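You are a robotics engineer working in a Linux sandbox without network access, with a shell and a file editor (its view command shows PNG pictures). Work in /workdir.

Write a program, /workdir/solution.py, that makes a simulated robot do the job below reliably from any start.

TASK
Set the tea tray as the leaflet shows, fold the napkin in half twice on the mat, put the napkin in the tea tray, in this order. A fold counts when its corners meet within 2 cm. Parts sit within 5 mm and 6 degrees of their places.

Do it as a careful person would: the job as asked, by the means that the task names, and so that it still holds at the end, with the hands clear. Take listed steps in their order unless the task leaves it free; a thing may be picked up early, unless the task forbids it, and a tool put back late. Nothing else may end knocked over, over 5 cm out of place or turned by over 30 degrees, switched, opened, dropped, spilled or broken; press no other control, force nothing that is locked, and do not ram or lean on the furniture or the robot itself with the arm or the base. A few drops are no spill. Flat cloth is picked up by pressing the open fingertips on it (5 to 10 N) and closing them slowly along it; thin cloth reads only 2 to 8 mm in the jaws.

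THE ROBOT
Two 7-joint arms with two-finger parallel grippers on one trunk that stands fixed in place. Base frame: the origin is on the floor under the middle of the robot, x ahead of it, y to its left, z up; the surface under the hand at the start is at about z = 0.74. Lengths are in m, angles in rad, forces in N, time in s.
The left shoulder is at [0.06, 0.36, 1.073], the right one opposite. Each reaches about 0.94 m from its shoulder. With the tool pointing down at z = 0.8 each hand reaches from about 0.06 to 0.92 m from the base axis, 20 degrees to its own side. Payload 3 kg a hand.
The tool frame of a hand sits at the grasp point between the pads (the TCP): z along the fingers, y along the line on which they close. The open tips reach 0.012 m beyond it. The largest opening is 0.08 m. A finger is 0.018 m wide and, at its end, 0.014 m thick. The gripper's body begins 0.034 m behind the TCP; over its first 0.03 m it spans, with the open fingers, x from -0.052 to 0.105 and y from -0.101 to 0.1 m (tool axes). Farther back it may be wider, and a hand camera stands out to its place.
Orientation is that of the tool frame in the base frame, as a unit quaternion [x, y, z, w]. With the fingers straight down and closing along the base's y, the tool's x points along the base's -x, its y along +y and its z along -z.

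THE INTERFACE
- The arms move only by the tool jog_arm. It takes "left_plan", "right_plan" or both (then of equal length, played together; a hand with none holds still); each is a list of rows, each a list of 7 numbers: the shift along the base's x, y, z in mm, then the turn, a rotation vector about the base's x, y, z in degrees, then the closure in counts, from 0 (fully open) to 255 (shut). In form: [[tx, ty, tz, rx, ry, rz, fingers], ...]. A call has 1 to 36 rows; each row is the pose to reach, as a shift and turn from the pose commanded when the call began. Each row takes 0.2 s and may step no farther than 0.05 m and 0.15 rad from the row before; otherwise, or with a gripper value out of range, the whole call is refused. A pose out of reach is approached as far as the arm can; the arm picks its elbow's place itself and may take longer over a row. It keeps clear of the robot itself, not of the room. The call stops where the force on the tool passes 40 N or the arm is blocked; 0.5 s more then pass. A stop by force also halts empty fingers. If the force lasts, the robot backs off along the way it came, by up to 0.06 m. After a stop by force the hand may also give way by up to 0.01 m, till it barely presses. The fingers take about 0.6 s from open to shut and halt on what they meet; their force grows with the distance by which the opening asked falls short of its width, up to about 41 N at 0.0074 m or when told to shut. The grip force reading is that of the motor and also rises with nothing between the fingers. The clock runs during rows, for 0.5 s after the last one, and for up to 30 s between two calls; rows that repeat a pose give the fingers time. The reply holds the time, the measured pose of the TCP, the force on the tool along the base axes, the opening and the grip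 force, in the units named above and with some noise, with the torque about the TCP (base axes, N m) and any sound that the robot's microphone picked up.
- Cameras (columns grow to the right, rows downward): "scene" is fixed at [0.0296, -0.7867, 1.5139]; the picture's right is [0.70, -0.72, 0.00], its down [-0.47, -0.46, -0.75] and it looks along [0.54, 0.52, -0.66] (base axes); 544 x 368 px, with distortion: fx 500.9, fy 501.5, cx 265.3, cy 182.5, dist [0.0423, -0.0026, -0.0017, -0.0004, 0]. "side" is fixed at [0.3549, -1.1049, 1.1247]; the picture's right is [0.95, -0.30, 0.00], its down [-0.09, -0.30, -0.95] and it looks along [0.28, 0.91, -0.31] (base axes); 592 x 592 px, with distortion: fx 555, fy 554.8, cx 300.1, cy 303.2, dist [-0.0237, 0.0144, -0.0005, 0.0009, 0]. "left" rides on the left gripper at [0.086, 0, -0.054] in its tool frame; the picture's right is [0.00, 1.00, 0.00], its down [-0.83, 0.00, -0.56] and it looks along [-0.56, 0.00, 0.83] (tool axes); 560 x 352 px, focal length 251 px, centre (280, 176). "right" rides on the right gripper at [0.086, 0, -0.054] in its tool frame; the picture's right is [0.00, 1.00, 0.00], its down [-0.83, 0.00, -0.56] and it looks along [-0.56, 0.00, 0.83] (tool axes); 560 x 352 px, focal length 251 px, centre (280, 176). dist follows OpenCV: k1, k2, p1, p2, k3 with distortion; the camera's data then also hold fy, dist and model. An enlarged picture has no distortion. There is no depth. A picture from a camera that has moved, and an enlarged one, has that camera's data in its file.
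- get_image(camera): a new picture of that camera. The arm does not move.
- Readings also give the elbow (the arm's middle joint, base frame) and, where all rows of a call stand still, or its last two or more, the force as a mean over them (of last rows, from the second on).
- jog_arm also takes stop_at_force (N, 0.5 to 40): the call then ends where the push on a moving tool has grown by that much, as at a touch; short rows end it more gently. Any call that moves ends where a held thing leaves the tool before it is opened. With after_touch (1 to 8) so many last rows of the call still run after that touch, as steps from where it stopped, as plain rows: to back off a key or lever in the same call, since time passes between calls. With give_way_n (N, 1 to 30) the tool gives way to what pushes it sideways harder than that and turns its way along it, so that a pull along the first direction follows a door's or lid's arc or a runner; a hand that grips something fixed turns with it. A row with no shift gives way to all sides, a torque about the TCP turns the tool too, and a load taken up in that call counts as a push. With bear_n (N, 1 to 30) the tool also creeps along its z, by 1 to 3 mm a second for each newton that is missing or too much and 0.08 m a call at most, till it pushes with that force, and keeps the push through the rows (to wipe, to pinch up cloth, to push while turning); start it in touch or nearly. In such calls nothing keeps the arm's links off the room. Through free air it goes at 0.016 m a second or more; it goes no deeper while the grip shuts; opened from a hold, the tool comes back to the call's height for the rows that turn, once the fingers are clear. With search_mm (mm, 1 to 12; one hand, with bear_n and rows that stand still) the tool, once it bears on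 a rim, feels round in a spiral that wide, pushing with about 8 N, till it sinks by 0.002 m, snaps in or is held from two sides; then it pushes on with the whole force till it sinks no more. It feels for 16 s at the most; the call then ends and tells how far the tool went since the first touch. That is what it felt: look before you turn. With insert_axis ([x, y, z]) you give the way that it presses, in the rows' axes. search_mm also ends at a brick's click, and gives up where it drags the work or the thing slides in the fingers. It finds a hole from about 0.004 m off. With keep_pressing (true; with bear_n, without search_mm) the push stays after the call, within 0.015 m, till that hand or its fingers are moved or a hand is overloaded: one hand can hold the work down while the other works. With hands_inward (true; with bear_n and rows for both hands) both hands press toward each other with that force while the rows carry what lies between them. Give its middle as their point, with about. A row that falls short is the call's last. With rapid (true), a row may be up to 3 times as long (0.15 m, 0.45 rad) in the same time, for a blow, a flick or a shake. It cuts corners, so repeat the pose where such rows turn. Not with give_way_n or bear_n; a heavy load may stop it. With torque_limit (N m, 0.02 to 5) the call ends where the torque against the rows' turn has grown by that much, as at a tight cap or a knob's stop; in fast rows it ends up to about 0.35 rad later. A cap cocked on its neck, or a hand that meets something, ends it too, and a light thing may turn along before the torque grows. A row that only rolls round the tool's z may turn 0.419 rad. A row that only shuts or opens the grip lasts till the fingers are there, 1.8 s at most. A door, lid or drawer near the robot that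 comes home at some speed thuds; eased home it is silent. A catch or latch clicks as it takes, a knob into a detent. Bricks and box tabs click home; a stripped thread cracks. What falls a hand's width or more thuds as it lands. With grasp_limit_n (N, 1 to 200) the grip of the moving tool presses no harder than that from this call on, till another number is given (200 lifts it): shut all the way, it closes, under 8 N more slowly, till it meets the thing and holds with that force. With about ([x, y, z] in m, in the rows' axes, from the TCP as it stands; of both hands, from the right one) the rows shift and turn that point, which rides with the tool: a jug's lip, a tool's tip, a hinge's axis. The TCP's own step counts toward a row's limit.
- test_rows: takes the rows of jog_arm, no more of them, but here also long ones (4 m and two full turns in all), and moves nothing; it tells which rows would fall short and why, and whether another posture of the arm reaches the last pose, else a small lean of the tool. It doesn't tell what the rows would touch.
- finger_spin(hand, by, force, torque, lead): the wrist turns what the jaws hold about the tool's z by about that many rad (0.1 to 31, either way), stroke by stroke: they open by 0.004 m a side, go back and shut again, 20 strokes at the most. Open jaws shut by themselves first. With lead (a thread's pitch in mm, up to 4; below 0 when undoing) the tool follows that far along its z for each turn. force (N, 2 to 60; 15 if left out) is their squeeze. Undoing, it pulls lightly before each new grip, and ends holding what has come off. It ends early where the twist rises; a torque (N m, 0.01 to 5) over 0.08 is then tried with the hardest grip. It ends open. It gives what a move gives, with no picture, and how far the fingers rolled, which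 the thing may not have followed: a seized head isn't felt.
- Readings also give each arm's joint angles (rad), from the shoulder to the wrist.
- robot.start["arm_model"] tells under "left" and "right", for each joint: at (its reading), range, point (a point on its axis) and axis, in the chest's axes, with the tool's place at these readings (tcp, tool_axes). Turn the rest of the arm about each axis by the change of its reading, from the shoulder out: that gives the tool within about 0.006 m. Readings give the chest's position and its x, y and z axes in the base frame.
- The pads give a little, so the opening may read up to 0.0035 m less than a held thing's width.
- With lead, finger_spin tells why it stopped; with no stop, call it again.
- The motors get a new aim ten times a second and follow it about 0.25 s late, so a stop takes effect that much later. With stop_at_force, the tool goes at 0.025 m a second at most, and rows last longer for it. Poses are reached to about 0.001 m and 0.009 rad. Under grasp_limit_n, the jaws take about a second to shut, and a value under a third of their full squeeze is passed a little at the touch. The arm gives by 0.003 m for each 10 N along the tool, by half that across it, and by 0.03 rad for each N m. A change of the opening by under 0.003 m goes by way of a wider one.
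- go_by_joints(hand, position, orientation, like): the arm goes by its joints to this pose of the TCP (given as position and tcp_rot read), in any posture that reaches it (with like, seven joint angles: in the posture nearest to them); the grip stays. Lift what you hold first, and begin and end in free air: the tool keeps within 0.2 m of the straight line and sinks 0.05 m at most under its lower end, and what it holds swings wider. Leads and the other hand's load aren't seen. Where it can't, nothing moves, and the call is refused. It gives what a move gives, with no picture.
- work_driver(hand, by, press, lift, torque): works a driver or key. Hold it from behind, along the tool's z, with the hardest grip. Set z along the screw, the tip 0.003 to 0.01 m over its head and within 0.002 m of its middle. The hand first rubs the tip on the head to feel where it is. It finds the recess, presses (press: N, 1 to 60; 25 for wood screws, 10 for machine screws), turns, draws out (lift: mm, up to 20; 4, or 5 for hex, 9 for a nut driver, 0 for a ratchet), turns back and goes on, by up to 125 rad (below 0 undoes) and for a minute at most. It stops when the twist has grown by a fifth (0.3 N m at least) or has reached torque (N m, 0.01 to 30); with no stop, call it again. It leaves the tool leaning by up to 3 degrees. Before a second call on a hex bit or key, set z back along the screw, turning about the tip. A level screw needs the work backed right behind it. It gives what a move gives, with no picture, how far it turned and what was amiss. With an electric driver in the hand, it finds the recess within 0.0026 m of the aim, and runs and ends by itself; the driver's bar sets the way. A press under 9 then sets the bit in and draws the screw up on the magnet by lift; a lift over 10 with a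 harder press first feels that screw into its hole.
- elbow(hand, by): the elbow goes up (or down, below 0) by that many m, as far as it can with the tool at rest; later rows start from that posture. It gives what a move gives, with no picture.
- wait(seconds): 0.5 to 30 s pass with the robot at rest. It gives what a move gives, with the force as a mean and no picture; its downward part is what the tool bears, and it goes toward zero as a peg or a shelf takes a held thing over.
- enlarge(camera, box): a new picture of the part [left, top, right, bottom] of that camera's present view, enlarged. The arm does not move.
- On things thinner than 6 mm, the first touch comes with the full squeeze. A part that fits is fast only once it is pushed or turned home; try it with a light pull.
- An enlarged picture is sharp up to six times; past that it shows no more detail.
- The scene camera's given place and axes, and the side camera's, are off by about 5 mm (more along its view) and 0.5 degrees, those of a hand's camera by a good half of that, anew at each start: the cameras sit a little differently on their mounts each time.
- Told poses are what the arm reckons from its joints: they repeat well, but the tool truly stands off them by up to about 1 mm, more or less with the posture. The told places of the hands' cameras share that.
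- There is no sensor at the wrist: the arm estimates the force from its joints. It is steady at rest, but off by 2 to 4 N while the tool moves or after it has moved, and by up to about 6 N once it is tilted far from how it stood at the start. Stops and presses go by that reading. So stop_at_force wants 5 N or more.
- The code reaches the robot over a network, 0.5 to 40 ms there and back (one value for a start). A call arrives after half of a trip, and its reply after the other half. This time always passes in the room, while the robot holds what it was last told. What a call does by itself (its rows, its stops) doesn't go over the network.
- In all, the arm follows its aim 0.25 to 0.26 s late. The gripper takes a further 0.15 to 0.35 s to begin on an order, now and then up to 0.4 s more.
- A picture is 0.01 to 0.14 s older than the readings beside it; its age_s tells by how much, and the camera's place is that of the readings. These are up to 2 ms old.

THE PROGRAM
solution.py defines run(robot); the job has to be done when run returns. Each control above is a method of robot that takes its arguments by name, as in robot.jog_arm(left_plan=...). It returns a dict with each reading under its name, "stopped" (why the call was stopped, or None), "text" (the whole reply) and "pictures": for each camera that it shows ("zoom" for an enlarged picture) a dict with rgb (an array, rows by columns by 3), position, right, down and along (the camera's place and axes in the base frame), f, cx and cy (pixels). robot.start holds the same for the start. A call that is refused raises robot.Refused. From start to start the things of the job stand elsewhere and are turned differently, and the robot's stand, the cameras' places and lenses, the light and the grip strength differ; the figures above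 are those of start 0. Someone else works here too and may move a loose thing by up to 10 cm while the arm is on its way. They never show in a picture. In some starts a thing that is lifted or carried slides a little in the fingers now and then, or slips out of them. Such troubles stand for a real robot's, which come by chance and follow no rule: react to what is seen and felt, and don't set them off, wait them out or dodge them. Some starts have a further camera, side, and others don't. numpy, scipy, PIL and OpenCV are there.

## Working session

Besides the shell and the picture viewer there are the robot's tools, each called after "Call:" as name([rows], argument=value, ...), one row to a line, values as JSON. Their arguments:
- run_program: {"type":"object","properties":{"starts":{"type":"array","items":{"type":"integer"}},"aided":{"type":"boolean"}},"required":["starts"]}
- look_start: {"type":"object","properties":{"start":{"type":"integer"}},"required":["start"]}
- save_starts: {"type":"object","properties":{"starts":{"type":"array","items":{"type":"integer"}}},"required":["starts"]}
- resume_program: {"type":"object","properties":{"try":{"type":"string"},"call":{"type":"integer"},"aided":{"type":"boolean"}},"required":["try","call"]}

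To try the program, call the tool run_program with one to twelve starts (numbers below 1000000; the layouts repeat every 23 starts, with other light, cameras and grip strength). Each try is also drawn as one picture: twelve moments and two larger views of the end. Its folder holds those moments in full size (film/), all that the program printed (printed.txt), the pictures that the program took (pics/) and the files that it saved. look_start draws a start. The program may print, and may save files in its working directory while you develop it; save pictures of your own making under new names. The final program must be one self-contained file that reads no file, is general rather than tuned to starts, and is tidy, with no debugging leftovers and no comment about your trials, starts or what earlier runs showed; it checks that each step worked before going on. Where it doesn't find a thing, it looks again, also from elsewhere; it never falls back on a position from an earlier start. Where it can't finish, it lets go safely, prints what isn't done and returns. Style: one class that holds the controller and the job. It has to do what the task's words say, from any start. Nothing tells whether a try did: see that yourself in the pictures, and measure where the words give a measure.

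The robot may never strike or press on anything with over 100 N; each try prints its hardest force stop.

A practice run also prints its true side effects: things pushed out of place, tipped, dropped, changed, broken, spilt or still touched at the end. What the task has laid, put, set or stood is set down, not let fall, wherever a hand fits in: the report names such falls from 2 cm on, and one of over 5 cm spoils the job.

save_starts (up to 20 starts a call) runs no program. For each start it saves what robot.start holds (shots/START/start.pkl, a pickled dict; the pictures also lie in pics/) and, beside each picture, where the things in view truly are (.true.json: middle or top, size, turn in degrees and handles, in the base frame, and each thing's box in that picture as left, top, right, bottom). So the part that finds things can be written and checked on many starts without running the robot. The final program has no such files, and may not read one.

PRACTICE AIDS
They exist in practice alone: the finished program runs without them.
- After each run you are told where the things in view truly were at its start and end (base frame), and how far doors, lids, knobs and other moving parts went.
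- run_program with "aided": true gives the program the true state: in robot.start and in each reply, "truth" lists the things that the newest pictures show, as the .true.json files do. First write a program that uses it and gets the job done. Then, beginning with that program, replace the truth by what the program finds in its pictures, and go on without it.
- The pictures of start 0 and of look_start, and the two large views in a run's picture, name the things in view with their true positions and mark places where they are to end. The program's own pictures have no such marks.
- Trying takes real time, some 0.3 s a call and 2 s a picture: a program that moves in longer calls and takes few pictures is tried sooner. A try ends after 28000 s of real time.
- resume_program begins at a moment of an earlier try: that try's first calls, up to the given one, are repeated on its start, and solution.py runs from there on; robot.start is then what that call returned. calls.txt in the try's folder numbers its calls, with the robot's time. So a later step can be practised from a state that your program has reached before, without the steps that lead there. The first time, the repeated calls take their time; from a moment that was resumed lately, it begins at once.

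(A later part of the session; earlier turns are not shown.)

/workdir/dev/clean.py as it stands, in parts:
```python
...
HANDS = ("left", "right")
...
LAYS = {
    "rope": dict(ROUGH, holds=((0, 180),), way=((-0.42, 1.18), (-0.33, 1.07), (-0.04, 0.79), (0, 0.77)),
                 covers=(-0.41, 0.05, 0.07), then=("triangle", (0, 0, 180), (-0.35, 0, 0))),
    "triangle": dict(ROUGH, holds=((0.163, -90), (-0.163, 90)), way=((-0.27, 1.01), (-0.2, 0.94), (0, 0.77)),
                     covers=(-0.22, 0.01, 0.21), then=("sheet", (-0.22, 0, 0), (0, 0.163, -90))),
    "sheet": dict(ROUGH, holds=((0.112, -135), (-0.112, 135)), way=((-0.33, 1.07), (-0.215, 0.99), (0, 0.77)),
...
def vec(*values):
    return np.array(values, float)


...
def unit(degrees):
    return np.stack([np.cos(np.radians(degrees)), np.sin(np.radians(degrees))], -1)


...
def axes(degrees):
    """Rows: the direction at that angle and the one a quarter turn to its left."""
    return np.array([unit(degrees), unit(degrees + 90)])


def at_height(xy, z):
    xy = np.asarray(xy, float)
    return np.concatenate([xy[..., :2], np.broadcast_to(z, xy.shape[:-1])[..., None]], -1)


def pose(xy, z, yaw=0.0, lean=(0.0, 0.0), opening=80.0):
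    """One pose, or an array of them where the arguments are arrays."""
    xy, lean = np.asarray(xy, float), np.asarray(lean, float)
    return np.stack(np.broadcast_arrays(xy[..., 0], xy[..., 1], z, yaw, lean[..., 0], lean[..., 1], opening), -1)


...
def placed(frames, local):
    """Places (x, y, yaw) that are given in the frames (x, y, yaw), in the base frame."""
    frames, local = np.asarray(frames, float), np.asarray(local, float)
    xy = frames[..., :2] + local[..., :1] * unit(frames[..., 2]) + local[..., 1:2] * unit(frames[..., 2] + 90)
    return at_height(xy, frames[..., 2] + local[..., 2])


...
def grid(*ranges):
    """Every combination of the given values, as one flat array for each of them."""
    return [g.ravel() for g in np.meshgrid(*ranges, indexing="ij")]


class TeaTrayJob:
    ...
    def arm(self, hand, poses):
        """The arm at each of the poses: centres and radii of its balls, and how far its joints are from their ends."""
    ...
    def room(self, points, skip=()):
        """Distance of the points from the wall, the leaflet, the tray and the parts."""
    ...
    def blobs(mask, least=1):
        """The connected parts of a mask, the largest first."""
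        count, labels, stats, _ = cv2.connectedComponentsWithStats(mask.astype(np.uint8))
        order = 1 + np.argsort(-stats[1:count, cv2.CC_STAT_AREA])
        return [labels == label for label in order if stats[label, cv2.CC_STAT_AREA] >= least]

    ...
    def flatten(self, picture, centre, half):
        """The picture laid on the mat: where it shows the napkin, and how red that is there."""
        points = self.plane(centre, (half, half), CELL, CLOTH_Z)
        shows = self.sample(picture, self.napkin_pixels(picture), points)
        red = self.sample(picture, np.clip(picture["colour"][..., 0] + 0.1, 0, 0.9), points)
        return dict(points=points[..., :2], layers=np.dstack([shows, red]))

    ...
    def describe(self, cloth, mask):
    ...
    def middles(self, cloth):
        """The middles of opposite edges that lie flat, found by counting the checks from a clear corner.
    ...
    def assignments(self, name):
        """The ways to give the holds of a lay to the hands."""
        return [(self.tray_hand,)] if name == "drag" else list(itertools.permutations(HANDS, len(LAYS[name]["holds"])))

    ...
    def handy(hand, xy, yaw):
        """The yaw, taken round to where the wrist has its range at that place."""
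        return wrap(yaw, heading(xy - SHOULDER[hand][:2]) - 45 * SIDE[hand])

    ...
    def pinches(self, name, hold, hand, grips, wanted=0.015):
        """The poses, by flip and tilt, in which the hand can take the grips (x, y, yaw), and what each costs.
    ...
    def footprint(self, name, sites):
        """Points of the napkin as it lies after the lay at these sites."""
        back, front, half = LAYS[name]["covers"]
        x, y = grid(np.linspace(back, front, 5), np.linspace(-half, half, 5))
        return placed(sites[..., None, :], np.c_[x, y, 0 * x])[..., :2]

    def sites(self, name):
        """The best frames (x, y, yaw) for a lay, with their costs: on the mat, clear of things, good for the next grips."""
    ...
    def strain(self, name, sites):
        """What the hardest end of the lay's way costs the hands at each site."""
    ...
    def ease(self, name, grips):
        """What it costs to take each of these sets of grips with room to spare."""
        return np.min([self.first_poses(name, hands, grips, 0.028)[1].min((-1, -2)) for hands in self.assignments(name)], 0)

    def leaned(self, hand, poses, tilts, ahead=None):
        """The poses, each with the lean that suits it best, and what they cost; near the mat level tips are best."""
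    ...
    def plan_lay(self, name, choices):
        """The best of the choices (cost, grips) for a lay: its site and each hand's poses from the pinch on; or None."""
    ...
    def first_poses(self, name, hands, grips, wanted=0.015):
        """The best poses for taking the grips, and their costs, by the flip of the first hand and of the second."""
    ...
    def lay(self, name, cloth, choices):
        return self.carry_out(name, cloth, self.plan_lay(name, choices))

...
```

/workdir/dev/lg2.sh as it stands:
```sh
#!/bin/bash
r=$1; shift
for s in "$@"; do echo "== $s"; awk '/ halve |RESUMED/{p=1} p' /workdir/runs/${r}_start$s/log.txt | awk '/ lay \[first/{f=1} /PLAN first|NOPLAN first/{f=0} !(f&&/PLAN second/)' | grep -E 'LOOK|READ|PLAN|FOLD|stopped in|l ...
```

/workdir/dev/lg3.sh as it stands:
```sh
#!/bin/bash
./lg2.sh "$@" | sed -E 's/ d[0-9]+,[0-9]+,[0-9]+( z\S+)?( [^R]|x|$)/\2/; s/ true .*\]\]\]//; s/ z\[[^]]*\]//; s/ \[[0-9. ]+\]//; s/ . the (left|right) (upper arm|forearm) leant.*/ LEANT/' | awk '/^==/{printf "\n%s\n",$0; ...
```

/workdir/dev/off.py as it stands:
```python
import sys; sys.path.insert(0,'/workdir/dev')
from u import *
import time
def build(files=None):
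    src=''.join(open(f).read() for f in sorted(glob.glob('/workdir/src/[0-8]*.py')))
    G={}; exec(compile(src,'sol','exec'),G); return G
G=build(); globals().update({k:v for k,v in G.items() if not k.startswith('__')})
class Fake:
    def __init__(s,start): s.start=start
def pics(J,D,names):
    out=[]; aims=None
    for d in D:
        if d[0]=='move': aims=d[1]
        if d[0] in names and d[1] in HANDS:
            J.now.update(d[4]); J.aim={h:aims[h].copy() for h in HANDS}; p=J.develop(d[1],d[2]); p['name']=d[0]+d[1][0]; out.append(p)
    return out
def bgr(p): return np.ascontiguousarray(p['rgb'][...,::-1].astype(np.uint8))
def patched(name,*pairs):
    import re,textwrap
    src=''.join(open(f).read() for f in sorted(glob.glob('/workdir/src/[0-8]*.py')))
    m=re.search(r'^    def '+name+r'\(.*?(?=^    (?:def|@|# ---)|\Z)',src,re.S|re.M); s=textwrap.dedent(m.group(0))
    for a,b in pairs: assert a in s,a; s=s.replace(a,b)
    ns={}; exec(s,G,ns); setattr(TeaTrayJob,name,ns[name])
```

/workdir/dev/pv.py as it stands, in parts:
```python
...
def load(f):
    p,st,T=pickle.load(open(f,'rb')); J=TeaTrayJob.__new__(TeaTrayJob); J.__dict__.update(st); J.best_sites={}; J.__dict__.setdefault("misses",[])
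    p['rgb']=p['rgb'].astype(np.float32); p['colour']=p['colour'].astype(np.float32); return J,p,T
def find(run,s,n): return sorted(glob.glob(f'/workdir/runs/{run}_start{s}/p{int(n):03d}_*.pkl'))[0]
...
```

```bash
cd /workdir/dev && cat x41.py mkres.py; head -c 1500 x40.py; python3 - <<'E'
import pickle,numpy as np
R=pickle.load(open('/tmp/ac.pkl','rb'))
L=lambda v:np.linalg.norm(v,axis=-1)
rows=[]
for j,a,sc,tips,sides,C,nm,ins in R:
    c=C[:,:2]
    # deviation of each corner from the square spanned by the other three
    d=[max(0,467-1000*L(c[i]-c[i-2])) for i in range(4)]
    dev=max(d); rows.append((j,a,min(sc),sides.min(),min(L(tips[0]-tips[2]),L(tips[1]-tips[3])),dev,nm))
import collections
print('worst score x tip diagonal: n, n dev<=12, n dev>20')
for lo,hi in((0,.55),(.55,.66),(.66,.75),(.75,.85),(.85,1)):
    print((lo,hi),end=' ')
    for a,b in((0,.450),(.450,.457),(.457,.463),(.463,.469),(.469,1)):
        r=[x for x in rows if lo<=x[2]<hi and a<=x[4]<b]; print(f'| d{a:.3f}: {len(r):2d} {sum(x[5]<=12 for x in r):2d} {sum(x[5]>20 for x in r):2d}',end=' ')
    print()
for lo,hi in((0,.55),(.55,.66),(.66,.75),(.75,.85),(.85,1)):
    print((lo,hi),end=' ')
    for a,b in((0,.305),(.305,.315),(.315,.323),(.323,.328),(.328,1)):
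        r=[x for x in rows if lo<=x[2]<hi and a<=x[3]<b]; print(f'| s{a:.3f}: {len(r):2d} {sum(x[5]<=12 for x in r):2d} {sum(x[5]>20 for x in r):2d}',end=' ')
    print()
print([(x[0][1],round(x[2],2),int(1000*x[3]),int(1000*x[4]),int(x[5])) for x in rows if x[0][3]])
E
```

```text
_site=[None]; _j=[0]
_co=TeaTrayJob.carry_out
def _co2(s,name,cloth,plan):
    _site[0]=plan['site']; return _co(s,name,cloth,plan)
TeaTrayJob.carry_out=_co2
def _note(s,tag):
    _j[0]+=1; mid=(s.aim['left'][:3]+s.aim['right'][:3])/2; _peek(s,f'{_j[0]:02d}',(mid[0],mid[1],(mid[2]+.74)/2),.17)
    C=np.array(_T['napkin']['own_corners']); fr=axes(_site[0][2]); f=lambda P:(1000*np.c_[(P[:,:2]-_site[0][:2])@fr.T,P[:,2]-.743]).round().astype(int).tolist()
    _log('AT',tag,f(C),'hands',f(np.array([s.aim[h][:3] for h in HANDS])),[s.width(h) for h in HANDS],[s.now[h+'_force'] for h in HANDS])
def _draw(s,rows,back):
    z=rows['left'][:,2]; n=len(z); top=int(np.flatnonzero(z>z.max()-.001)[-1])
    cuts=[0,top+1,n]
    for a,b in zip(cuts,cuts[1:]):
        s.play({h:o[a:b] for h,o in rows.items()}); _note(s,b)
    return True
TeaTrayJob.draw=_draw
def _run(s):
    tag=_restore(s); fold=s._fold
    if s.quarter(fold): _note(s,'end'); s.read_fold(s.look_at_napkin(toward=fold['facing']+225),fold)
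TeaTrayJob.run=_run
CAP=700
import sys,pickle,glob,base64,zlib
S=[]
for a in sys.argv[1:]:
    run,s,n=a.split(':'); fs=sorted(glob.glob(f'/workdir/runs/{run}_start{s}/p*look.pkl'))
    f=fs[int(n)] if n.startswith('-') else glob.glob(f'/workdir/runs/{run}_start{s}/p{int(n):03d}_*.pkl')[0]
    p,st,T=pickle.load(open(f,'rb')); st['_tag']=a; g=glob.glob(f.rsplit('/',1)[0]+'/fold'+f.split('/p')[-1][:3]+'.pkl'); st['_fold']=pickle.load(open(g[0],'rb')) if g else None
    S.append(st); print(f'{run}_start{s}',st['_calls'],st['now']['time'])
open('/workdir/dev/states.py','w').write('''
import base64,zlib
_STATES=pickle.loads(zlib.decompress(base64.b64decode(%r)))
def _restore(s):
    st=min(_STATES,key=lambda st:sum(length(vec(*st['now'][h+'_position'])-s.now[h+'_position']) for h in HANDS)+.001*abs(st['now']['time']-s.now['time']))
    s.__dict__.update({k:v for k,v in st.items() if k!='now'}); _log('RESUMED',st['_tag'],st['now']['time'],s.now['time']); return st['_tag']
'''%base64.b64encode(zlib.compress(pickle.dumps(S))))
_p0=TeaTrayJob.pinch
_k=[0]
def _look_up(s,hand,tag):
    for dz in (0.016,0.015):
        s.move({h:[shifted(s.aim[h],z=dz)] for h in HANDS},0.05)
        p=s.picture(hand); _log('NOTE',tag,'pic',_n[0],'w',s.width(hand),s.width(OTHER[hand]),s.aim[hand].round(4).tolist())
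    s.move({h:[shifted(s.aim[h],z=-0.031)] for h in HANDS},0.05)
_rg=TeaTrayJob.regrip
def _rg2(s,hand):
    _look_up(s,hand,'before'); _rg(s,hand); _look_up(s,hand,'after')
TeaTrayJob.regrip=_rg2
def _p1(s,grips,force):
    r=_p0(s,grips,force)
    for h,g in grips.items():
        if g['layers']==2 and r: _look_up(s,h,'final')
    return r
TeaTrayJob.pinch=_p1
def _run(s):
    tag=_restore(s); fold=s._fold
    if s.quarter(fold): s.read_fold(s.look_at_napkin(toward=fold['facing']+225),fold)
TeaTrayJob.run=_run
CAP=700
worst score x tip diagonal: n, n dev<=12, n dev>20
(0, 0.55) | d0.000: 23  0 22 | d0.450: 23  6  9 | d0.457:  4  1  2 | d0.463:  2  1  1 | d0.469:  1  0  0 
(0.55, 0.66) | d0.000: 15  0 13 | d0.450: 13  2  5 | d0.457:  4  3  0 | d0.463:  1  0  1 | d0.469:  0  0  0 
(0.66, 0.75) | d0.000:  7  0  4 | d0.450:  9  2  3 | d0.457:  7  4  0 | d0.463:  1  1  0 | d0.469:  0  0  0 
(0.75, 0.85) | d0.000:  4  0  4 | d0.450:  5  2  0 | d0.457:  5  3  0 | d0.463:  4  4  0 | d0.469:  0  0  0 
(0.85, 1) | d0.000:  1  0  1 | d0.450:  1  0  0 | d0.457:  4  4  0 | d0.463:  9  9  0 | d0.469:  1  1  0 
(0, 0.55) | s0.000: 14  0 13 | s0.305: 25  4 15 | s0.315:  8  2  3 | s0.323:  4  1  3 | s0.328:  2  1  0 
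(0.55, 0.66) | s0.000:  5  0  5 | s0.305: 12  0 10 | s0.315: 15  4  4 | s0.323:  1  1  0 | s0.328:  0  0  0 
(0.66, 0.75) | s0.000:  3  0  2 | s0.305:  6  0  4 | s0.315: 15  7  1 | s0.323:  0  0  0 | s0.328:  0  0  0 
(0.75, 0.85) | s0.000:  1  0  1 | s0.305:  3  1  1 | s0.315:  7  2  2 | s0.323:  7  6  0 | s0.328:  0  0  0 
(0.85, 1) | s0.000:  0  0  0 | s0.305:  0  0  0 | s0.315:  5  3  1 | s0.323:  9  9  0 | s0.328:  2  2  0 
[('59', np.float64(0.86), 328, 463, 2), ('82', np.float64(0.94), 322, 458, 4), ('82', np.float64(0.77), 327, 462, 0), ('85', np.float64(0.87), 322, 463, 0)]
```

```bash
cd /workdir/dev && ./lg3.sh 113 71 82 | cut -c1-2600; grep -h -B1 -A1 'leant' ../runs/113_start{71,82,86,88,89,90}/log.txt | grep -E 'leant' | sed -E 's/ +/ /g' | cut -c1-260 | head -12; awk '/PLAN second/{f=1} f' ../runs/113_start86/log.txt | head -52 | grep -vE 'pic |offset|FOLD' | sed -E 's/ +/ /g' | cut -c1-200
```

```text
== 71
 halve|195 .30 (- - - -) rope:0.1|246 .28 (- - .62 -) rope:0.1|290 .31 (.64 - .56 -) triangle:-0.0|333 .35 (- - .97 -) sheet:0.5|374 .65 (.96 .85 - -) sheet:1.9 Fl|443 .60 (.95 - - -) sheet:3.9|495 .60 (.96 - - -) sheet:2.1|559 .79 (.93 - - -) Fl Fl S|582 .81 (.89 .85 - -)xxx S|600 .90 (.95 .84 .55 .62) unhook S|616 .78 (.93 - .66 .79) square:1.7|659 .32 (- - - -) rope:1.3|689 .32 (- .67 .50 -) triangle:-0.0|732 .52 (- .89 - -) S|745 .66 (- .66 - -) sheet:3.8|780 .32 (- - - -) rope:1.3|817 .41 (- .73 - -) NOPLAN sheet 1 rope:0.1|860 .35 (- .93 - -) rope:0.3|903 .41 (.67 .61 - -) triangle:-0.0 -> pinch False|975 .41 (.78 - - -) rope:0.2|1008 .27 (- - - .66) rope:0.3|1051 .39 (.58 .71 - -) rope:0.1|1118 .38 (- - - -) triangle:-0.0|1182 .47 (.58 .64 - -) S|1197 .49 (.60 .86 - .61) rope:0.0|1232 .34 (.76 - .55 -) rope:0.3|1268 .33 (- .60 - -) triangle:-0.0|1303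 .45 (- - - -) S|1320 .57 (- - .52 -) sheet:2.7|1395 .68 (- - - .85) square:2.3||
== 82
 halve|232 .30 (- - - .96) rope:-0.4|291 - (.53 .91 .68 -) triangle:-0.0|336 .47 (- .53 .95 -) S|350 .58 (- - .92 .57) sheet:1.8|391 .85 (- - .84 .77)xxx S|411 .91 (.94 .67 .90 .95)xxxx S|424 .98 (.97 - .88 .97) unhookxxx S|442 .83 (.98 .92 .67 .82) NOPLAN square 4 sheet:1.2|525 .84 (.57 .72 - .87)xxxx S|542 .87 (- .92 .68 .96) unhookx S|562 .87 (.96 .68 .78 .85)xxxx S|579 .99 (.98 .93 .86 .95) NOPLAN first 4 recentrexx S|603 1.04 (.98 .70 .64 .96) unhookxx S|620 1.01 (.95 .94 .95 .95) NOPLAN first 8 recentre S|642 1.06 (.97 .70 .74 .97) S|659 1.03 (.96 .80 .90 .97) NOPLAN first 8 NOPLAN square 4 NOPLAN sheet 4 NOPLAN triangle 2 rope:-0.4|694 .56 (- .98 - -) sheet:3.9|739 .51 (- - - .88) rope:-0.0|773 - (.62 .85 - .56) triangle:1.4|815 .47 (- - - -) S|826 .52 (.60 .88 .73 -) sheet:1.5|893 .75 (- .83 - -)xxx S|913 .70 (- .65 - .92)xxxxx S|933 .88 (.65 .74 - .90) unhookxx S|948 .86 (.65 .63 .55 .86) S|970 .82 (.86 .86 .62 .90) NOPLAN square 4 sheet:1.3 -> pinch False|1050 .82 (.88 .75 .74 .69)xxxxxxxxxx recentrexx S|1064 .86 (.97 .65 .73 .89)xxxxxxxxx S|1084 .89 (.94 .65 .75 .86) S|1103 .90 (.95 .86 .71 .87)xxxxxx S|1117 .88 (.94 .91 .71 .88) NOPLAN square 4 sheet:1.5 Fr|1161 .78 (.81 .58 - .96)x S|1183 .79 (.73 - .56 .87)xxxx S|1207 .81 (.61 .86 - .67) NOPLAN square 4 sheet:3.3 LEANT|1290 .75 (- .75 - .81) S|1309 .62 (.60 - - .79) NOPLAN sheet 4 NOPLAN triangle 2 rope:0.2|1342 .31 (- - - -) rope:0.3|1383 .35 (- - .86 -) rope:-0.0||
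 . l[0.6214, 0.073, 0.8128] F[-1.0, -21.4, 0.6] w0.0019 g29.6 r[0.6222, -0.1272, 0.8118] F[-2.0, 19.4, 0.0] w0.0019 g28.9 the left forearm leant on something, up to 41 N / stopped in row 36 (right hand): the arm was blocked (forearm on the other arm); the comm
 . l[0.6203, 0.0711, 0.8127] F[-0.1, -5.5, 3.5] w0.0019 g28.9 r[0.6215, -0.1236, 0.8122] F[-0.7, 5.8, -1.6] w0.0019 g29.1 the left forearm leant on something, up to 34 N / stopped in row 1 (right hand): the arm was blocked (forearm on the other arm); the comma
 . l[0.5831, 0.0704, 0.7697] F[-0.3, -2.5, 2.3] w0.0019 g28.7 r[0.5816, -0.1187, 0.7697] F[-0.8, 2.6, 0.9] w0.0019 g29.0 the left forearm leant on something, up to 11 N
 . l[0.671, 0.0057, 1.0863] F[-0.1, 1.0, 0.7] w0.0763 g0.1 r[0.5036, -0.2778, 1.1372] F[0.7, 2.9, 2.5] w0.0464 g0.0 the right forearm leant on something, up to 47 N / stopped in row 12 (right hand): the arm was blocked (forearm on something outside); the comma
 . l[0.6744, 0.0049, 1.0877] F[0.3, 0.0, 2.2] w0.08 g0.1 r[0.5013, -0.279, 1.1422] F[0.2, 2.1, 0.9] w0.0464 g0.1 the right forearm leant on something, up to 74 N / stopped in row 2 (right hand): the arm was blocked (forearm on something outside); the commanded
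 . l[0.6684, -0.0, 1.0999] F[1.4, -0.6, -0.3] w0.08 g0.1 r[0.4935, -0.2898, 1.1564] F[2.1, 1.3, 2.0] w0.0464 g0.1 the right forearm leant on something, up to 27 N / stopped in row 3 (right hand): the arm was blocked (forearm on something outside); the commande
 . l[0.6742, 0.0963, 0.8515] F[-0.6, 0.0, 1.0] w0.046 g0.2 r[0.7674, -0.1219, 0.8521] F[0.9, 1.5, 0.6] w0.0464 g0.1 the right forearm leant on something, up to 7 N
 . l[0.5638, -0.0982, 0.7584] F[0.0, 0.1, 1.1] w0.0461 g0.0 the left forearm leant on something, up to 16 N / touch
 . l[0.5639, -0.0996, 0.7583] F[-0.7, 1.1, 7.2] w0.003 g32.3 r[0.8059, -0.2119, 0.7577] F[0.0, -0.4, 5.7] w0.0018 g35.0 the left forearm leant on something, up to 5 N
 . l[0.5448, -0.038, 0.7566] F[-1.7, 1.6, 8.2] w0.0 g28.1 r[0.7183, -0.1031, 0.7593] F[2.1, -2.2, 6.6] w0.0088 g25.5 the right upper arm leant on something, up to 26 N
 . l[0.6105, 0.0275, 0.9111] F[-0.4, -1.0, -1.6] w0.0577 g0.1 r[0.552, -0.1749, 0.9083] F[0.9, -0.6, 2.1] w0.0458 g0.1 the right forearm leant on something, up to 33 N / stopped in row 6 (right hand): the arm was blocked (forearm on something outside); the com
 . l[0.6405, 0.0565, 0.943] F[-0.9, -1.2, -1.0] w0.0798 g0.0 r[0.5499, -0.1738, 0.9118] F[0.7, -1.5, 0.8] w0.0458 g0.1 the right forearm leant on something, up to 23 N / stopped in row 2 (right hand): the arm was blocked; the commanded pose is now the measured
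 NOPLAN second 1
 NOPLAN second 1
 NOPLAN second 1
 PLAN second cost 0.11 site [0.743, -0.0634, 14.8214] l [0.744 0.03 ] -135>-75 t12 L12 r [ 0.635 -0.078] 45>105 t11 L16
 PLAN second cost 0.08 site [0.743, -0.0634, 14.8214] l [ 0.728 -0.018] -120>-75 t12 L12 r [ 0.651 -0.15 ] 60>105 t16 L16
 PLAN second cost 0.07 site [0.743, -0.0634, 14.8214] l [0.71 0.08] -105>-75 t4 L12 r [ 0.67 -0.068] 75>105 t16 L16
 PLAN second cost 0.04 site [0.743, -0.0634, 14.8214] l [ 0.691 -0.008] -90>-75 t12 L12 r [ 0.69 -0.161] 90>105 t16 L16
 PLAN second cost 0.03 site [0.743, -0.0634, 14.8214] l [ 0.671 -0.01 ] -75>-75 t12 L12 r [ 0.71 -0.158] 105>105 t16 L16
 PLAN second cost 0.04 site [0.743, -0.0634, 14.8214] l [ 0.693 -0.048] -60>-75 t12 L12 r [ 0.769 -0.18 ] 120>105 t16 L16
 PLAN second cost 0.07 site [0.743, -0.0634, 14.8214] l [0.638 0.031] -45>-75 t4 L12 r [ 0.746 -0.078] 135>105 t21 L21
 PLAN second cost 0.48 site [0.743, -0.0634, 14.8214] l [ 0.626 -0.045] -30>-75 t12 L12 r [ 0.758 -0.122] 150>105 t16 L16
 NOPLAN second 1
 NOPLAN second 1
 NOPLAN second 1
 NOPLAN second 1
 PLAN second cost 0.82 site [0.6383, -0.0031, 164.8214] r [ 0.658 -0.076] 45>75 t12 L12 l [0.766 0.032] -135>-105 t8 L38
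 PLAN second cost 0.56 site [0.6383, -0.0031, 164.8214] r [ 0.673 -0.118] 60>75 t12 L12 l [0.75 0.015] -120>-105 t11 L38
 PLAN second cost 1.02 site [0.6383, -0.0031, 164.8214] r [ 0.711 -0.185] 75>75 t12 L12 l [ 0.751 -0.038] -105>-105 t21 L41
 PLAN second cost 0.55 site [0.6383, -0.0031, 164.8214] r [ 0.73 -0.158] 90>75 t12 L12 l [ 0.731 -0.005] -90>-105 t16 L38
 PLAN second cost 0.57 site [0.6383, -0.0031, 164.8214] r [ 0.73 -0.155] 105>75 t12 L12 l [ 0.691 -0.007] -75>-105 t16 L38
 PLAN second cost 0.59 site [0.6383, -0.0031, 164.8214] r [ 0.728 -0.118] 120>75 t12 L12 l [0.652 0.015] -60>-105 t16 L38
 PLAN second cost 0.65 site [0.6383, -0.0031, 164.8214] r [ 0.744 -0.076] 135>75 t20 L20 l [0.636 0.033] -45>-105 t8 L38
 PLAN second cost 1.44 site [0.6383, -0.0031, 164.8214] r [ 0.735 -0.09 ] 150>75 t20 L20 l [ 0.603 -0.013] -30>-105 t8 L38
 NOPLAN second 1
 PLAN first cost 2.13 site [0.7439, 0.0302, 44.8214] l [ 0.743 -0.045] -106>-45 t22 L22 r [ 0.694 -0.316] 76>135 t0 L22
 649.0 #312 pinch [{left:<cloth>, right:<cloth>}, 7] 
 . l[0.7443, -0.0433, 0.7594] F[1.0, 0.7, 2.1] w0.0439 g0.1 touch
 . r[0.6943, -0.3191, 0.758] F[0.1, 1.1, 2.3] w0.0439 g0.0 touch
 . l[0.745, -0.0434, 0.759] F[-0.6, -0.1, 7.1] w0.0021 g21.7 r[0.6944, -0.3184, 0.7577] F[-2.3, 0.0, 7.2] w0.0021 g20.3 
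 -> pinch True
 671.5 #319 let_go [[left, right], [0.0, 0.0], False] 
 -> lay <plan True>
 -> halve <fold 45>
 676.1 #321 quarter [<fold 45>] 
 679.0 #323 LOOK p72 area 0.51 0.85 0.96 0.96 0.94 [163 333 164 333] [369 372]
 READ [[1, -1], [0, -2], [0, -1]] w [-2, -2] [0.98 0.98] true [[[7, -4], [-1, -3]], [[3, -4], [17, -4]]]
 679.0 #323 trim [<fold 46>] 
 679.0 #323 stroke [[[[0.659, 0.063], [0.6672, 0.0715]], [[0.7746, -0.0514], [0.7825, -0.0434]]]] 
 . l[0.6613, 0.0561, 0.7584] F[-2.3, 0.9, 1.5] w0.0 g17.7 touch
 . r[0.7765, -0.047, 0.7607] F[0.7, 0.5, 2.1] w0.0 g17.3 touch
 . l[0.6694, 0.0632, 0.7582] F[-1.6, -2.2, 6.1] w0.0 g17.0 r[0.7835, -0.039, 0.7606] F[-1.8, 0.1, 4.1] w0.0 g17.4 
 -> stroke True
 -> trim True
```

```bash
cd /workdir/dev && f=$(grep -l 'up to 74 N' ../runs/113*/log.txt); echo $f; grep -B9 -A12 'up to 47 N' $f | grep -vE 'FOLD' | sed -E 's/ +/ /g' | cut -c1-250; grep -B4 'NOPLAN first' ../runs/113_start8[25]/log.txt | grep LOOK | cut -c1-120; sed -n '/pinch \[{/,$p' ../runs/113_start86/log.txt | awk '$1>735 && $1<760 {f=1} f' | head -30 | grep -E '^ +\.|regrip|pinch' | sed -E 's/ +/ /g' | cut -c1-150
```

```text
../runs/113_start86/log.txt
 874.4 #426 regrip [right] 
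 . r[0.663, -0.0449, 0.7597] F[-0.7, 2.1, 2.8] w0.0052 g2.3 
 . r[0.6556, -0.0514, 0.7591] F[0.5, 2.2, 1.3] w0.0521 g0.0 touch
 . r[0.6571, -0.052, 0.7586] F[1.8, 0.2, 9.5] w0.0023 g15.0 
 903.2 #438 regrip [right] 
 . r[0.6621, -0.0459, 0.7596] F[1.1, 1.4, 6.5] w0.0059 g3.7 
 -> pinch False
 921.4 #446 let_go [[left, right], [0.0, 0.0], False] 
 -> lay <plan False>
 . l[0.671, 0.0057, 1.0863] F[-0.1, 1.0, 0.7] w0.0763 g0.1 r[0.5036, -0.2778, 1.1372] F[0.7, 2.9, 2.5] w0.0464 g0.0 the right forearm leant on something, up to 47 N / stopped in row 12 (right hand): the arm was blocked (forearm on something outside);
 ELBOWS [0.2059, 0.268, 1.35] [0.0971, -0.5441, 1.3399] -0.6449999999999998
 pic p083_quarter_look left 
 929.5 #450 LOOK p83 area 0.45 0.91 0.78 0.75 0.60 [314 174 212 200] [307 330]
 READ none
 -> quarter False
 929.5 #450 reopen [<fold 43>] 
 . l[0.6744, 0.0049, 1.0877] F[0.3, 0.0, 2.2] w0.08 g0.1 r[0.5013, -0.279, 1.1422] F[0.2, 2.1, 0.9] w0.0464 g0.1 the right forearm leant on something, up to 74 N / stopped in row 2 (right hand): the arm was blocked (forearm on something outside); the
 ELBOWS [0.209, 0.2662, 1.3478] [0.0872, -0.5363, 1.3471] -0.6449999999999998
 pic p084_reopen_look left 
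 931.6 #452 LOOK p84 area 0.45 0.63 0.93 0.77 0.75 [197 305 166 213] [319 306]
../runs/113_start82/log.txt- 620.0 #298   LOOK p66 area 1.01 0.95 0.94 0.95 0.95 [333 326 335 331] [464 473]
../runs/113_start82/log.txt- 659.8 #318   LOOK p69 area 1.03 0.96 0.80 0.90 0.97 [333 338 338 333] [469 480]
../runs/113_start85/log.txt- 970.2 #456   LOOK p76 area 0.95 0.96 0.93 0.84 0.91 [302 336 331 338] [471 454]
 738.9 #358 pinch [{left:<cloth>, right:<cloth>}, 7] 
 . l[0.7513, 0.0385, 0.7582] F[-0.7, 0.3, 1.1] w0.0439 g0.1 touch
 . r[0.659, -0.0575, 0.7602] F[0.3, -0.7, 1.6] w0.0438 g0.1 touch
 . l[0.7521, 0.0386, 0.7584] F[-0.7, 0.3, 7.2] w0.0085 g6.5 r[0.6595, -0.0577, 0.7598] F[0.1, 2.5, 6.5] w0.0021 g21.6 
 755.0 #363 regrip [right] 
 . r[0.6657, -0.051, 0.76] F[1.5, 1.3, 2.6] w0.0302 g0.0 touch
 . r[0.6655, -0.0513, 0.7601] F[1.2, 1.0, 0.8] w0.0021 g22.2 
 . r[0.6589, -0.0581, 0.7602] F[1.3, 2.8, 3.3] w0.0476 g0.2 touch
 . r[0.6599, -0.058, 0.7598] F[-0.1, 0.5, 8.3] w0.0021 g21.0 
 777.6 #375 regrip [right] 
 . r[0.6642, -0.0516, 0.7601] F[0.8, 1.2, 1.8] w0.0302 g0.1 touch
 . r[0.6641, -0.0516, 0.7601] F[0.3, 1.0, 2.2] w0.0021 g21.8 
 . r[0.6591, -0.0573, 0.7602] F[0.6, -0.2, 1.6] w0.0517 g0.1 touch
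 . r[0.6608, -0.057, 0.7612] F[2.1, 1.3, 9.9] w0.0049 g14.9 
 798.9 #387 regrip [right] 
 . r[0.6654, -0.0508, 0.7596] F[0.1, 1.2, 4.6] w0.0021 g21.8 
 -> pinch False
```

```bash
cd /workdir/dev && cat > q12.py <<'E'
from pv import *
import time
for a in sys.argv[1:]:
    run,s,n=a.split(':'); J,p,T=load(find(run,s,n))
    mid=np.array(T['napkin']['centre'][:2]); cloth=J.flatten(p,mid,.3); shows=cloth['layers'][...,0]
    pieces=J.blobs((shows>.5)&(J.room(at_height(cloth['points'],.78),['tray'])>.004),1500); cloth=J.describe(cloth,ndimage.binary_fill_holes(pieces[0]))
    edges=J.middles(cloth); t=time.time(); S=J.sites('first'); print(a,'mid',mid,'leaf',J.leaflet.round(3),'sheet',J.sites('sheet')[0][0].round(2),J.footprint('sheet',J.sites('sheet')[0][0]).mean(0).round(3),'first',S[0][0].round(2),J.strain('first',S[0][:20]).round(1).min(),round(time.time()-t))
    for a_,b_,_ in edges:
        for l,r in((a_,b_),(b_,a_)):
            for inset in(.022,.044):
                g=np.array([placed(l,(.002,inset,90)),placed(r,(-.002,inset,90))]); hands=('left','right') if g[0,1]>g[1,1] else ('right','left')
                print('  ',g.round(2).tolist(),[round(float(J.first_poses('first',h,g)[1].min()),2) for h in J.assignments('first')],[[round(float(J.pinches('first',i,h,g[i])[1].min()),1) for h in HANDS] for i in(0,1)])
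            break
    # where would the first fold be easy
    x,y,yaw=grid(np.arange(.64,.84,.02),np.arange(-.24,.02,.04),np.arange(0,180,15))
    g=placed(np.c_[x,y,yaw][:,None],[(0,.143,-90),(0,-.143,90)]); e=np.concatenate([J.ease('first',q) for q in np.array_split(g,12)]).reshape(10,7,12)
    print(np.c_[np.arange(.64,.84,.02),(e<.6).sum(-1)].round(2)); print(e[4,4].round(1))
E
python3 q12.py 113:82:66 113:82:69 113:85:76 2>&1 | cut -c1-200
```

```text
113:82:66 mid [ 0.744 -0.074] leaf [ 0.537  0.017 -1.5    0.21 ] sheet [ 0.82 -0.06 -0.08] [ 0.7   -0.055] first [  0.74  -0.16 269.92] 4.2 8
   [[0.71, 0.07, -77.08], [0.78, -0.21, 102.92]] [0.03, 43.06] [[0.0, 0.3], [16.5, 0.0]]
   [[0.71, 0.05, -77.08], [0.77, -0.19, 102.92]] [0.0, 41.91] [[0.0, 0.2], [15.8, 0.0]]
   [[0.88, -0.04, -165.08], [0.61, -0.1, 13.58]] [20.21, 35.56] [[13.5, 12.9], [0.1, 0.0]]
   [[0.86, -0.05, -165.08], [0.63, -0.1, 13.58]] [21.44, 30.52] [[12.2, 5.8], [0.0, 0.0]]
[[0.64 2.   3.   3.   3.   3.   3.   2.  ]
 [0.66 2.   4.   4.   4.   5.   5.   3.  ]
 [0.68 3.   3.   5.   5.   6.   6.   6.  ]
 [0.7  2.   4.   4.   5.   6.   6.   6.  ]
 [0.72 2.   4.   4.   5.   5.   6.   4.  ]
 [0.74 2.   3.   4.   4.   5.   4.   3.  ]
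 [0.76 1.   3.   3.   4.   3.   4.   2.  ]
 [0.78 0.   0.   2.   3.   2.   1.   1.  ]
 [0.8  0.   0.   0.   0.   1.   1.   1.  ]
 [0.82 0.   0.   0.   0.   0.   0.   0.  ]]
[ 0.   0.   0.   0.2  3.1 13.  21.4 16.2 11.4 10.7  6.5  0.3]
113:82:69 mid [ 0.7   -0.053] leaf [ 0.537  0.017 -1.5    0.21 ] sheet [ 0.82 -0.06 -0.08] [ 0.7   -0.055] first [  0.74  -0.16 269.92] 4.2 8
   [[0.7, 0.09, 269.71], [0.7, -0.2, 450.04]] [0.06, 41.84] [[0.1, 0.3], [14.5, 0.0]]
   [[0.7, 0.07, 269.71], [0.7, -0.18, 450.04]] [0.03, 38.71] [[0.0, 0.1], [9.9, 0.0]]
   [[0.85, -0.05, 180.71], [0.56, -0.05, 359.71]] [25.64, 19.59] [[11.6, 0.8], [0.2, 0.2]]
   [[0.82, -0.05, 180.71], [0.58, -0.05, 359.71]] [24.66, 18.37] [[11.8, 0.3], [0.1, 0.1]]
[[0.64 2.   3.   3.   3.   3.   3.   2.  ]
 [0.66 2.   4.   4.   4.   5.   5.   3.  ]
 [0.68 3.   3.   5.   5.   6.   6.   6.  ]
 [0.7  2.   4.   4.   5.   6.   6.   6.  ]
 [0.72 2.   4.   4.   5.   5.   6.   4.  ]
 [0.74 2.   3.   4.   4.   5.   4.   3.  ]
 [0.76 1.   3.   3.   4.   3.   4.   2.  ]
 [0.78 0.   0.   2.   3.   2.   1.   1.  ]
 [0.8  0.   0.   0.   0.   1.   1.   1.  ]
 [0.82 0.   0.   0.   0.   0.   0.   0.  ]]
[ 0.   0.   0.   0.2  3.1 13.  21.4 16.2 11.4 10.7  6.5  0.3]
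113:85:76 mid [ 0.673 -0.02 ] leaf [ 0.48   0.141 -2.     0.212] sheet [ 0.79 -0.02 -0.23] [ 0.67  -0.015] first [  0.71  -0.06 104.77] 0.1 10
   [[0.82, -0.02, -180.15], [0.53, -0.02, 0.85]] [10.55, 8.79] [[3.9, 0.1], [0.1, 0.1]]
   [[0.8, -0.02, -180.15], [0.55, -0.02, 0.85]] [7.9, 7.02] [[0.2, 0.1], [0.0, 0.0]]
[[0.64 5.   6.   6.   7.   9.   9.   9.  ]
 [0.66 5.   6.   7.   7.   8.   9.   9.  ]
 [0.68 4.   5.   5.   7.   8.   9.   9.  ]
 [0.7  4.   5.   6.   6.   7.   8.   9.  ]
 [0.72 4.   5.   5.   6.   6.   7.   7.  ]
 [0.74 3.   5.   5.   5.   5.   5.   5.  ]
 [0.76 3.   3.   5.   4.   4.   4.   3.  ]
 [0.78 1.   2.   3.   3.   2.   2.   2.  ]
 [0.8  0.   0.   1.   1.   2.   1.   1.  ]
 [0.82 0.   0.   0.   0.   0.   0.   0.  ]]
[ 0.   0.   0.   0.   0.3  3.7 14.8 17.4 15.8 13.4  6.5  0. ]
```

```bash
cd /workdir/dev && grep -c "halve <fold" ../runs/*_start{13,36,59,82}/log.txt 2>/dev/null | tr '\n' ' '; cat > q13.py <<'E'
from pv import *
run,s,n=sys.argv[1].split(':'); J,p,T=load(find(run,s,n)); print(J.mat,J.mat_half,J.table.ravel(),J.parts)
S,C=J.sites('second'); st=J.strain('second',S); print('second',[(S[i].round(2).tolist(),round(C[i],1),round(st[i],1)) for i in range(4)])
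S,C=J.sites('first'); st=J.strain('first',S)
for yaw in np.unique(S[:,2]):
    o=np.flatnonzero(S[:,2]==yaw); i=o[np.argmin((C+st)[o])]; g=placed(S[i],LAYS['first']['then'][1:]); pl=J.plan_lay('second',[(0,g)])
    print(S[i].round(2),len(o),'C',C[i].round(1),'strain',st[i].round(1),'ease',J.ease('second',g[None]).round(1),'plan',pl and round(pl['cost'],1))
for yaw in (0,15,165,180,195,210,225,240,315,330,345):
    x,y=grid(np.arange(.58,.9,.02),np.arange(-.2,.06,.03)); Z=np.c_[x,y,0*x+yaw]; f=J.footprint('first',Z); ok=(abs((f-J.mat[:2])@axes(J.mat[2]).T)-J.mat_half).max((1,2))<.02; Z=Z[ok]
    if not len(Z): continue
    st=J.strain('first',Z); e=J.ease('second',placed(Z[:,None],LAYS['first']['then'][1:])); i=np.argmin(st+e); pl=J.plan_lay('second',[(0,placed(Z[i],LAYS['first']['then'][1:]))]); print(Z[i].round(2),st[i].round(1),e[i].round(1),pl and round(pl['cost'],1))
E
python3 q13.py 113:82:69 2>&1 | cut -c1-420
```

```text
../runs/058_start13/log.txt:0 ../runs/061_start13/log.txt:0 ../runs/062_start13/log.txt:0 ../runs/098_start13/log.txt:0 ../runs/080_start36/log.txt:0 ../runs/109_start59/log.txt:0 ../runs/113_start82/log.txt:0 [ 0.7801 -0.145  -0.0825] [0.1848 0.2499] [ 0.298 -0.624  1.002  0.568] {'tea caddy': array([0.6995, 0.2102, 0.746 ]), 'sugar tin': array([0.6751, 0.2705, 0.746 ]), 'milk powder tin': array([0.6511, 0.3298, 0.746 ]), 'enamel cup': array([0.6262, 0.3913, 0.746 ])}
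second [([0.79, -0.01, 14.92], np.float64(0.0), np.float64(0.3)), ([0.77, -0.03, 44.92], np.float64(-0.2), np.float64(0.4)), ([0.79, -0.02, 29.92], np.float64(-0.1), np.float64(0.4)), ([0.76, -0.05, 59.92], np.float64(-0.1), np.float64(0.4))]
[ 0.8  -0.06 -0.08] 1 C 35.9 strain 0.1 ease [21.] plan None
[ 0.79 -0.04 14.92] 5 C 31.0 strain 1.8 ease [17.6] plan None
[ 0.79 -0.05 29.92] 11 C 24.1 strain 0.3 ease [12.9] plan None
[ 0.77 -0.   44.92] 12 C 16.8 strain 1.1 ease [7.8] plan None
[ 0.78 -0.08 59.92] 7 C 22.5 strain 2.9 ease [11.7] plan None
[ 0.76 -0.1  74.92] 12 C 23.5 strain 3.3 ease [12.5] plan None
[ 0.72 -0.07 89.92] 15 C 6.3 strain 4.2 ease [0.8] plan None
[  0.72  -0.07 104.92] 4 C 5.6 strain 9.4 ease [0.5] plan None
[  0.7   -0.08 119.92] 5 C 5.4 strain 9.6 ease [0.4] plan None
[  0.67  -0.06 134.92] 4 C 5.8 strain 9.8 ease [0.5] plan None
[  0.66  -0.05 149.92] 13 C 11.1 strain 8.2 ease [4.3] plan None
[  0.63  -0.07 164.92] 13 C 28.2 strain 0.4 ease [15.8] plan None
[  0.61  -0.05 179.92] 5 C 33.5 strain 0.3 ease [19.3] plan None
[  0.63  -0.07 194.92] 4 C 30.1 strain 1.2 ease [16.9] plan None
[  0.66  -0.09 209.92] 7 C 23.3 strain 1.1 ease [12.3] plan None
[  0.67  -0.14 224.92] 12 C 21.5 strain 1.9 ease [11.] plan None
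[  0.7   -0.09 239.92] 10 C 9.4 strain 9.9 ease [2.9] plan None
[  0.72  -0.19 254.92] 12 C 16.7 strain 6.7 ease [7.9] plan None
[  0.74  -0.16 269.92] 17 C 0.0 strain 5.4 ease [0.4] plan 1.3
[  0.76  -0.19 284.92] 5 C -0.1 strain 9.4 ease [0.2] plan 1.2
[  0.78  -0.09 299.92] 1 C -0.1 strain 11.7 ease [0.1] plan 1.2
[  0.77  -0.14 314.92] 3 C 0.7 strain 11.3 ease [0.5] plan 1.4
[  0.79  -0.09 329.92] 10 C 14.2 strain 5.6 ease [6.3] plan None
[  0.79  -0.07 344.92] 12 C 26.5 strain 0.7 ease [14.5] plan None
[ 0.8  -0.08  0.  ] 0.4 21.8 None
[ 0.78 -0.05 15.  ] 0.9 18.8 None
[  0.64  -0.08 165.  ] 0.2 16.4 None
[  0.6   -0.05 180.  ] 0.4 19.5 None
[  0.64  -0.08 195.  ] 0.5 18.3 None
[  0.68  -0.11 210.  ] 0.6 17.7 None
[  0.7   -0.11 225.  ] 8.3 12.7 None
[  0.74  -0.14 240.  ] 12.2 12.5 None
[  0.82  -0.14 315.  ] 14.9 2.4 None
[  0.8   -0.14 330.  ] 11.2 5.3 None
[  0.8   -0.08 345.  ] 0.8 14.4 None
```

```bash
cd /workdir/dev && cat > q13.py <<'E'
from pv import *
run,s,n=sys.argv[1].split(':'); J,p,T=load(find(run,s,n)); lay=LAYS['first']
for yaw in (45,60,90,135,225,240,255,270,285,300,315):
    x,y=grid(np.arange(.62,.84,.02),np.arange(-.36,.08,.03)); Z=np.c_[x,y,0*x+yaw]; f=J.footprint('first',Z); ov=(abs((f-J.mat[:2])@axes(J.mat[2]).T)-J.mat_half).max((1,2)); ok=(ov<.09)&(J.room(at_height(f,.755)).min(1)>.005); Z=Z[ok]; ov=ov[ok]
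    st=J.strain('first',Z); o=np.argsort(st)[:25]; Z,st,ov=Z[o],st[o],ov[o]; e=J.ease('second',placed(Z[:,None],lay['then'][1:])); i=np.argmin(st+e); best=None
    for hands in J.assignments('first'):
        c=[]
        for hold,hand in enumerate(hands):
            P=placed(Z[i],[(x,*lay['holds'][hold]) for x,_ in lay['way']]); yw=J.handy(hand,P[:,:2],P[:,2]+vec(0,180)[:,None]); ps,co=J.leaned(hand,pose(P,vec(*lay['way'])[:,1],yw),(0,)); k=co.max(1).argmin(); c.append((hand[0],P[-1,:2].round(2).tolist(),co[k].round(1).tolist(),(1000*J.arm(hand,ps[k])[2]).astype(int).tolist()))
        t=sum(max(q[2]) for q in c)
        if not best or t<best[0]: best=(t,c)
    print(Z[i].round(2),'ov',ov[i].round(2),'st',st[i].round(1),'e',e[i].round(1),best[1])
E
python3 q13.py 113:82:69 2>&1 | cut -c1-420
```

```text
[ 0.78 -0.03 45.  ] ov 0.05 st 0.8 e 10.4 [('l', [0.68, 0.07], [0.0, 0.0, 0.0, 0.0], [85, 77, 68, 59]), ('r', [0.88, -0.13], [0.0, 0.0, 0.0, 0.8], [91, 88, 46, 14])]
[ 0.76 -0.06 60.  ] ov 0.06 st 0.8 e 10.8 [('l', [0.64, 0.01], [0.0, 0.0, 0.0, 0.0], [82, 91, 75, 56]), ('r', [0.88, -0.13], [0.0, 0.0, 0.0, 0.8], [77, 67, 23, 15])]
[ 0.72 -0.06 90.  ] ov 0.04 st 5.2 e 0.5 [('l', [0.58, -0.06], [0.0, 0.0, 0.0, 2.6], [18, 40, 55, 54]), ('r', [0.86, -0.06], [0.0, 0.0, 0.0, 2.6], [31, 31, 17, 16])]
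[  0.66  -0.03 135.  ] ov 0.06 st 8.2 e 0.6 [('l', [0.56, -0.13], [0.4, 0.3, 0.0, 4.5], [3, 5, 25, 47]), ('r', [0.76, 0.07], [2.1, 1.5, 0.3, 3.8], [-7, -4, 4, 19])]
[  0.68  -0.15 225.  ] ov 0.04 st 2.7 e 11.3 [('r', [0.78, -0.25], [0.3, 0.3, 0.0, 0.0], [7, 6, 16, 63]), ('l', [0.58, -0.05], [0.0, 0.0, 0.0, 2.3], [75, 88, 75, 53])]
[  0.7   -0.09 240.  ] ov 0.04 st 9.2 e 1.3 [('r', [0.82, -0.16], [7.9, 8.3, 0.1, 0.2], [-33, -36, 18, 41]), ('l', [0.58, -0.02], [0.0, 0.0, 0.0, 1.3], [20, 24, 37, 47])]
[  0.7   -0.15 255.  ] ov 0.06 st 4.3 e 0.5 [('r', [0.84, -0.19], [0.4, 0.3, 0.1, 0.1], [2, 11, 13, 33]), ('l', [0.56, -0.11], [0.0, 0.0, 0.0, 3.9], [66, 71, 66, 61])]
[  0.74  -0.18 270.  ] ov 0.02 st 5.2 e 0.5 [('r', [0.88, -0.18], [0.4, 0.2, 0.1, 0.2], [6, 12, 17, 13]), ('l', [0.6, -0.18], [0.0, 0.0, 0.0, 4.9], [83, 77, 75, 30])]
[  0.74  -0.15 285.  ] ov 0.06 st 5.0 e 0.0 [('r', [0.88, -0.11], [0.2, 0.1, 0.1, 0.4], [9, 15, 26, 15]), ('l', [0.6, -0.19], [0.0, 0.0, 0.0, 4.6], [77, 72, 72, 22])]
[  0.76  -0.12 300.  ] ov 0.06 st 10.7 e 0.0 [('l', [0.88, -0.05], [0.0, 0.0, 0.0, 10.7], [45, 30, 14, -44]), ('r', [0.64, -0.19], [0.0, 0.0, 0.0, 0.0], [76, 67, 54, 38])]
[  0.78  -0.15 315.  ] ov 0.05 st 10.9 e 0.5 [('l', [0.88, -0.05], [0.0, 0.0, 0.0, 10.9], [78, 58, 31, -42]), ('r', [0.68, -0.25], [0.0, 0.0, 0.0, 0.0], [70, 61, 51, 45])]
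```

```bash
cd /workdir/dev && cat > q13.py <<'E'
from pv import *
run,s,n=sys.argv[1].split(':'); J,p,T=load(find(run,s,n)); lay=LAYS['first']
LAYS['second']['tilts']=((12,4,-4,-12,20,-22,-30),(16,21,11,8,27))
for yaw in (45,60,75,210,225,240,330):
    x,y=grid(np.arange(.62,.84,.02),np.arange(-.36,.1,.03)); Z=np.c_[x,y,0*x+yaw]; f=J.footprint('first',Z); ov=(abs((f-J.mat[:2])@axes(J.mat[2]).T)-J.mat_half).max((1,2)); ok=(ov<.11)&(J.room(at_height(f,.755)).min(1)>.005); Z=Z[ok]; ov=ov[ok]
    st=J.strain('first',Z); o=np.argsort(st)[:30]; Z,st,ov=Z[o],st[o],ov[o]; G=placed(Z[:,None],lay['then'][1:]); e=np.min([J.first_poses('second',h,G)[1].min((-1,-2)) for h in J.assignments('second')],0); i=np.argmin(st+e); pl=J.plan_lay('second',[(0,G[i])])
    print(Z[i].round(2),'ov',ov[i].round(2),'st',st[i].round(1),'e',e[i].round(1),pl and (round(pl['cost'],1),[(h,round(w[0][4:6]@unit(w[0][3]))) for h,w in pl['ways'].items()]),[[J.pinches('second',k,h,G[i][k])[1].round(1).min() for h in HANDS] for k in(0,1)])
E
python3 q13.py 113:82:69 2>&1 | sed 's/np.float64//g' | cut -c1-420
```

```text
[ 0.78 -0.03 45.  ] ov 0.05 st 0.8 e 10.0 None [[(9.9), (0.3)], [(5.7), (0.0)]]
[ 0.76 -0.06 60.  ] ov 0.06 st 0.8 e 10.5 None [[(10.5), (5.5)], [(14.4), (0.0)]]
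[ 0.74 -0.06 75.  ] ov 0.06 st 4.0 e 4.1 None [[(4.1), (0.2)], [(17.1), (0.0)]]
[  0.66  -0.09 210.  ] ov 0.03 st 0.7 e 12.0 None [[(0.0), (0.0)], [(11.5), (13.1)]]
[  0.68  -0.15 225.  ] ov 0.04 st 2.7 e 10.8 None [[(14.9), (0.0)], [(10.8), (13.0)]]
[  0.7   -0.09 240.  ] ov 0.04 st 9.2 e 1.0 ((2.2), [('right', 12), ('left', 8)]) [[(3.6), (0.0)], [(1.0), (12.2)]]
[  0.76  -0.09 330.  ] ov 0.06 st 1.8 e 5.1 None [[(7.4), (0.0)], [(2.5), (0.3)]]
```

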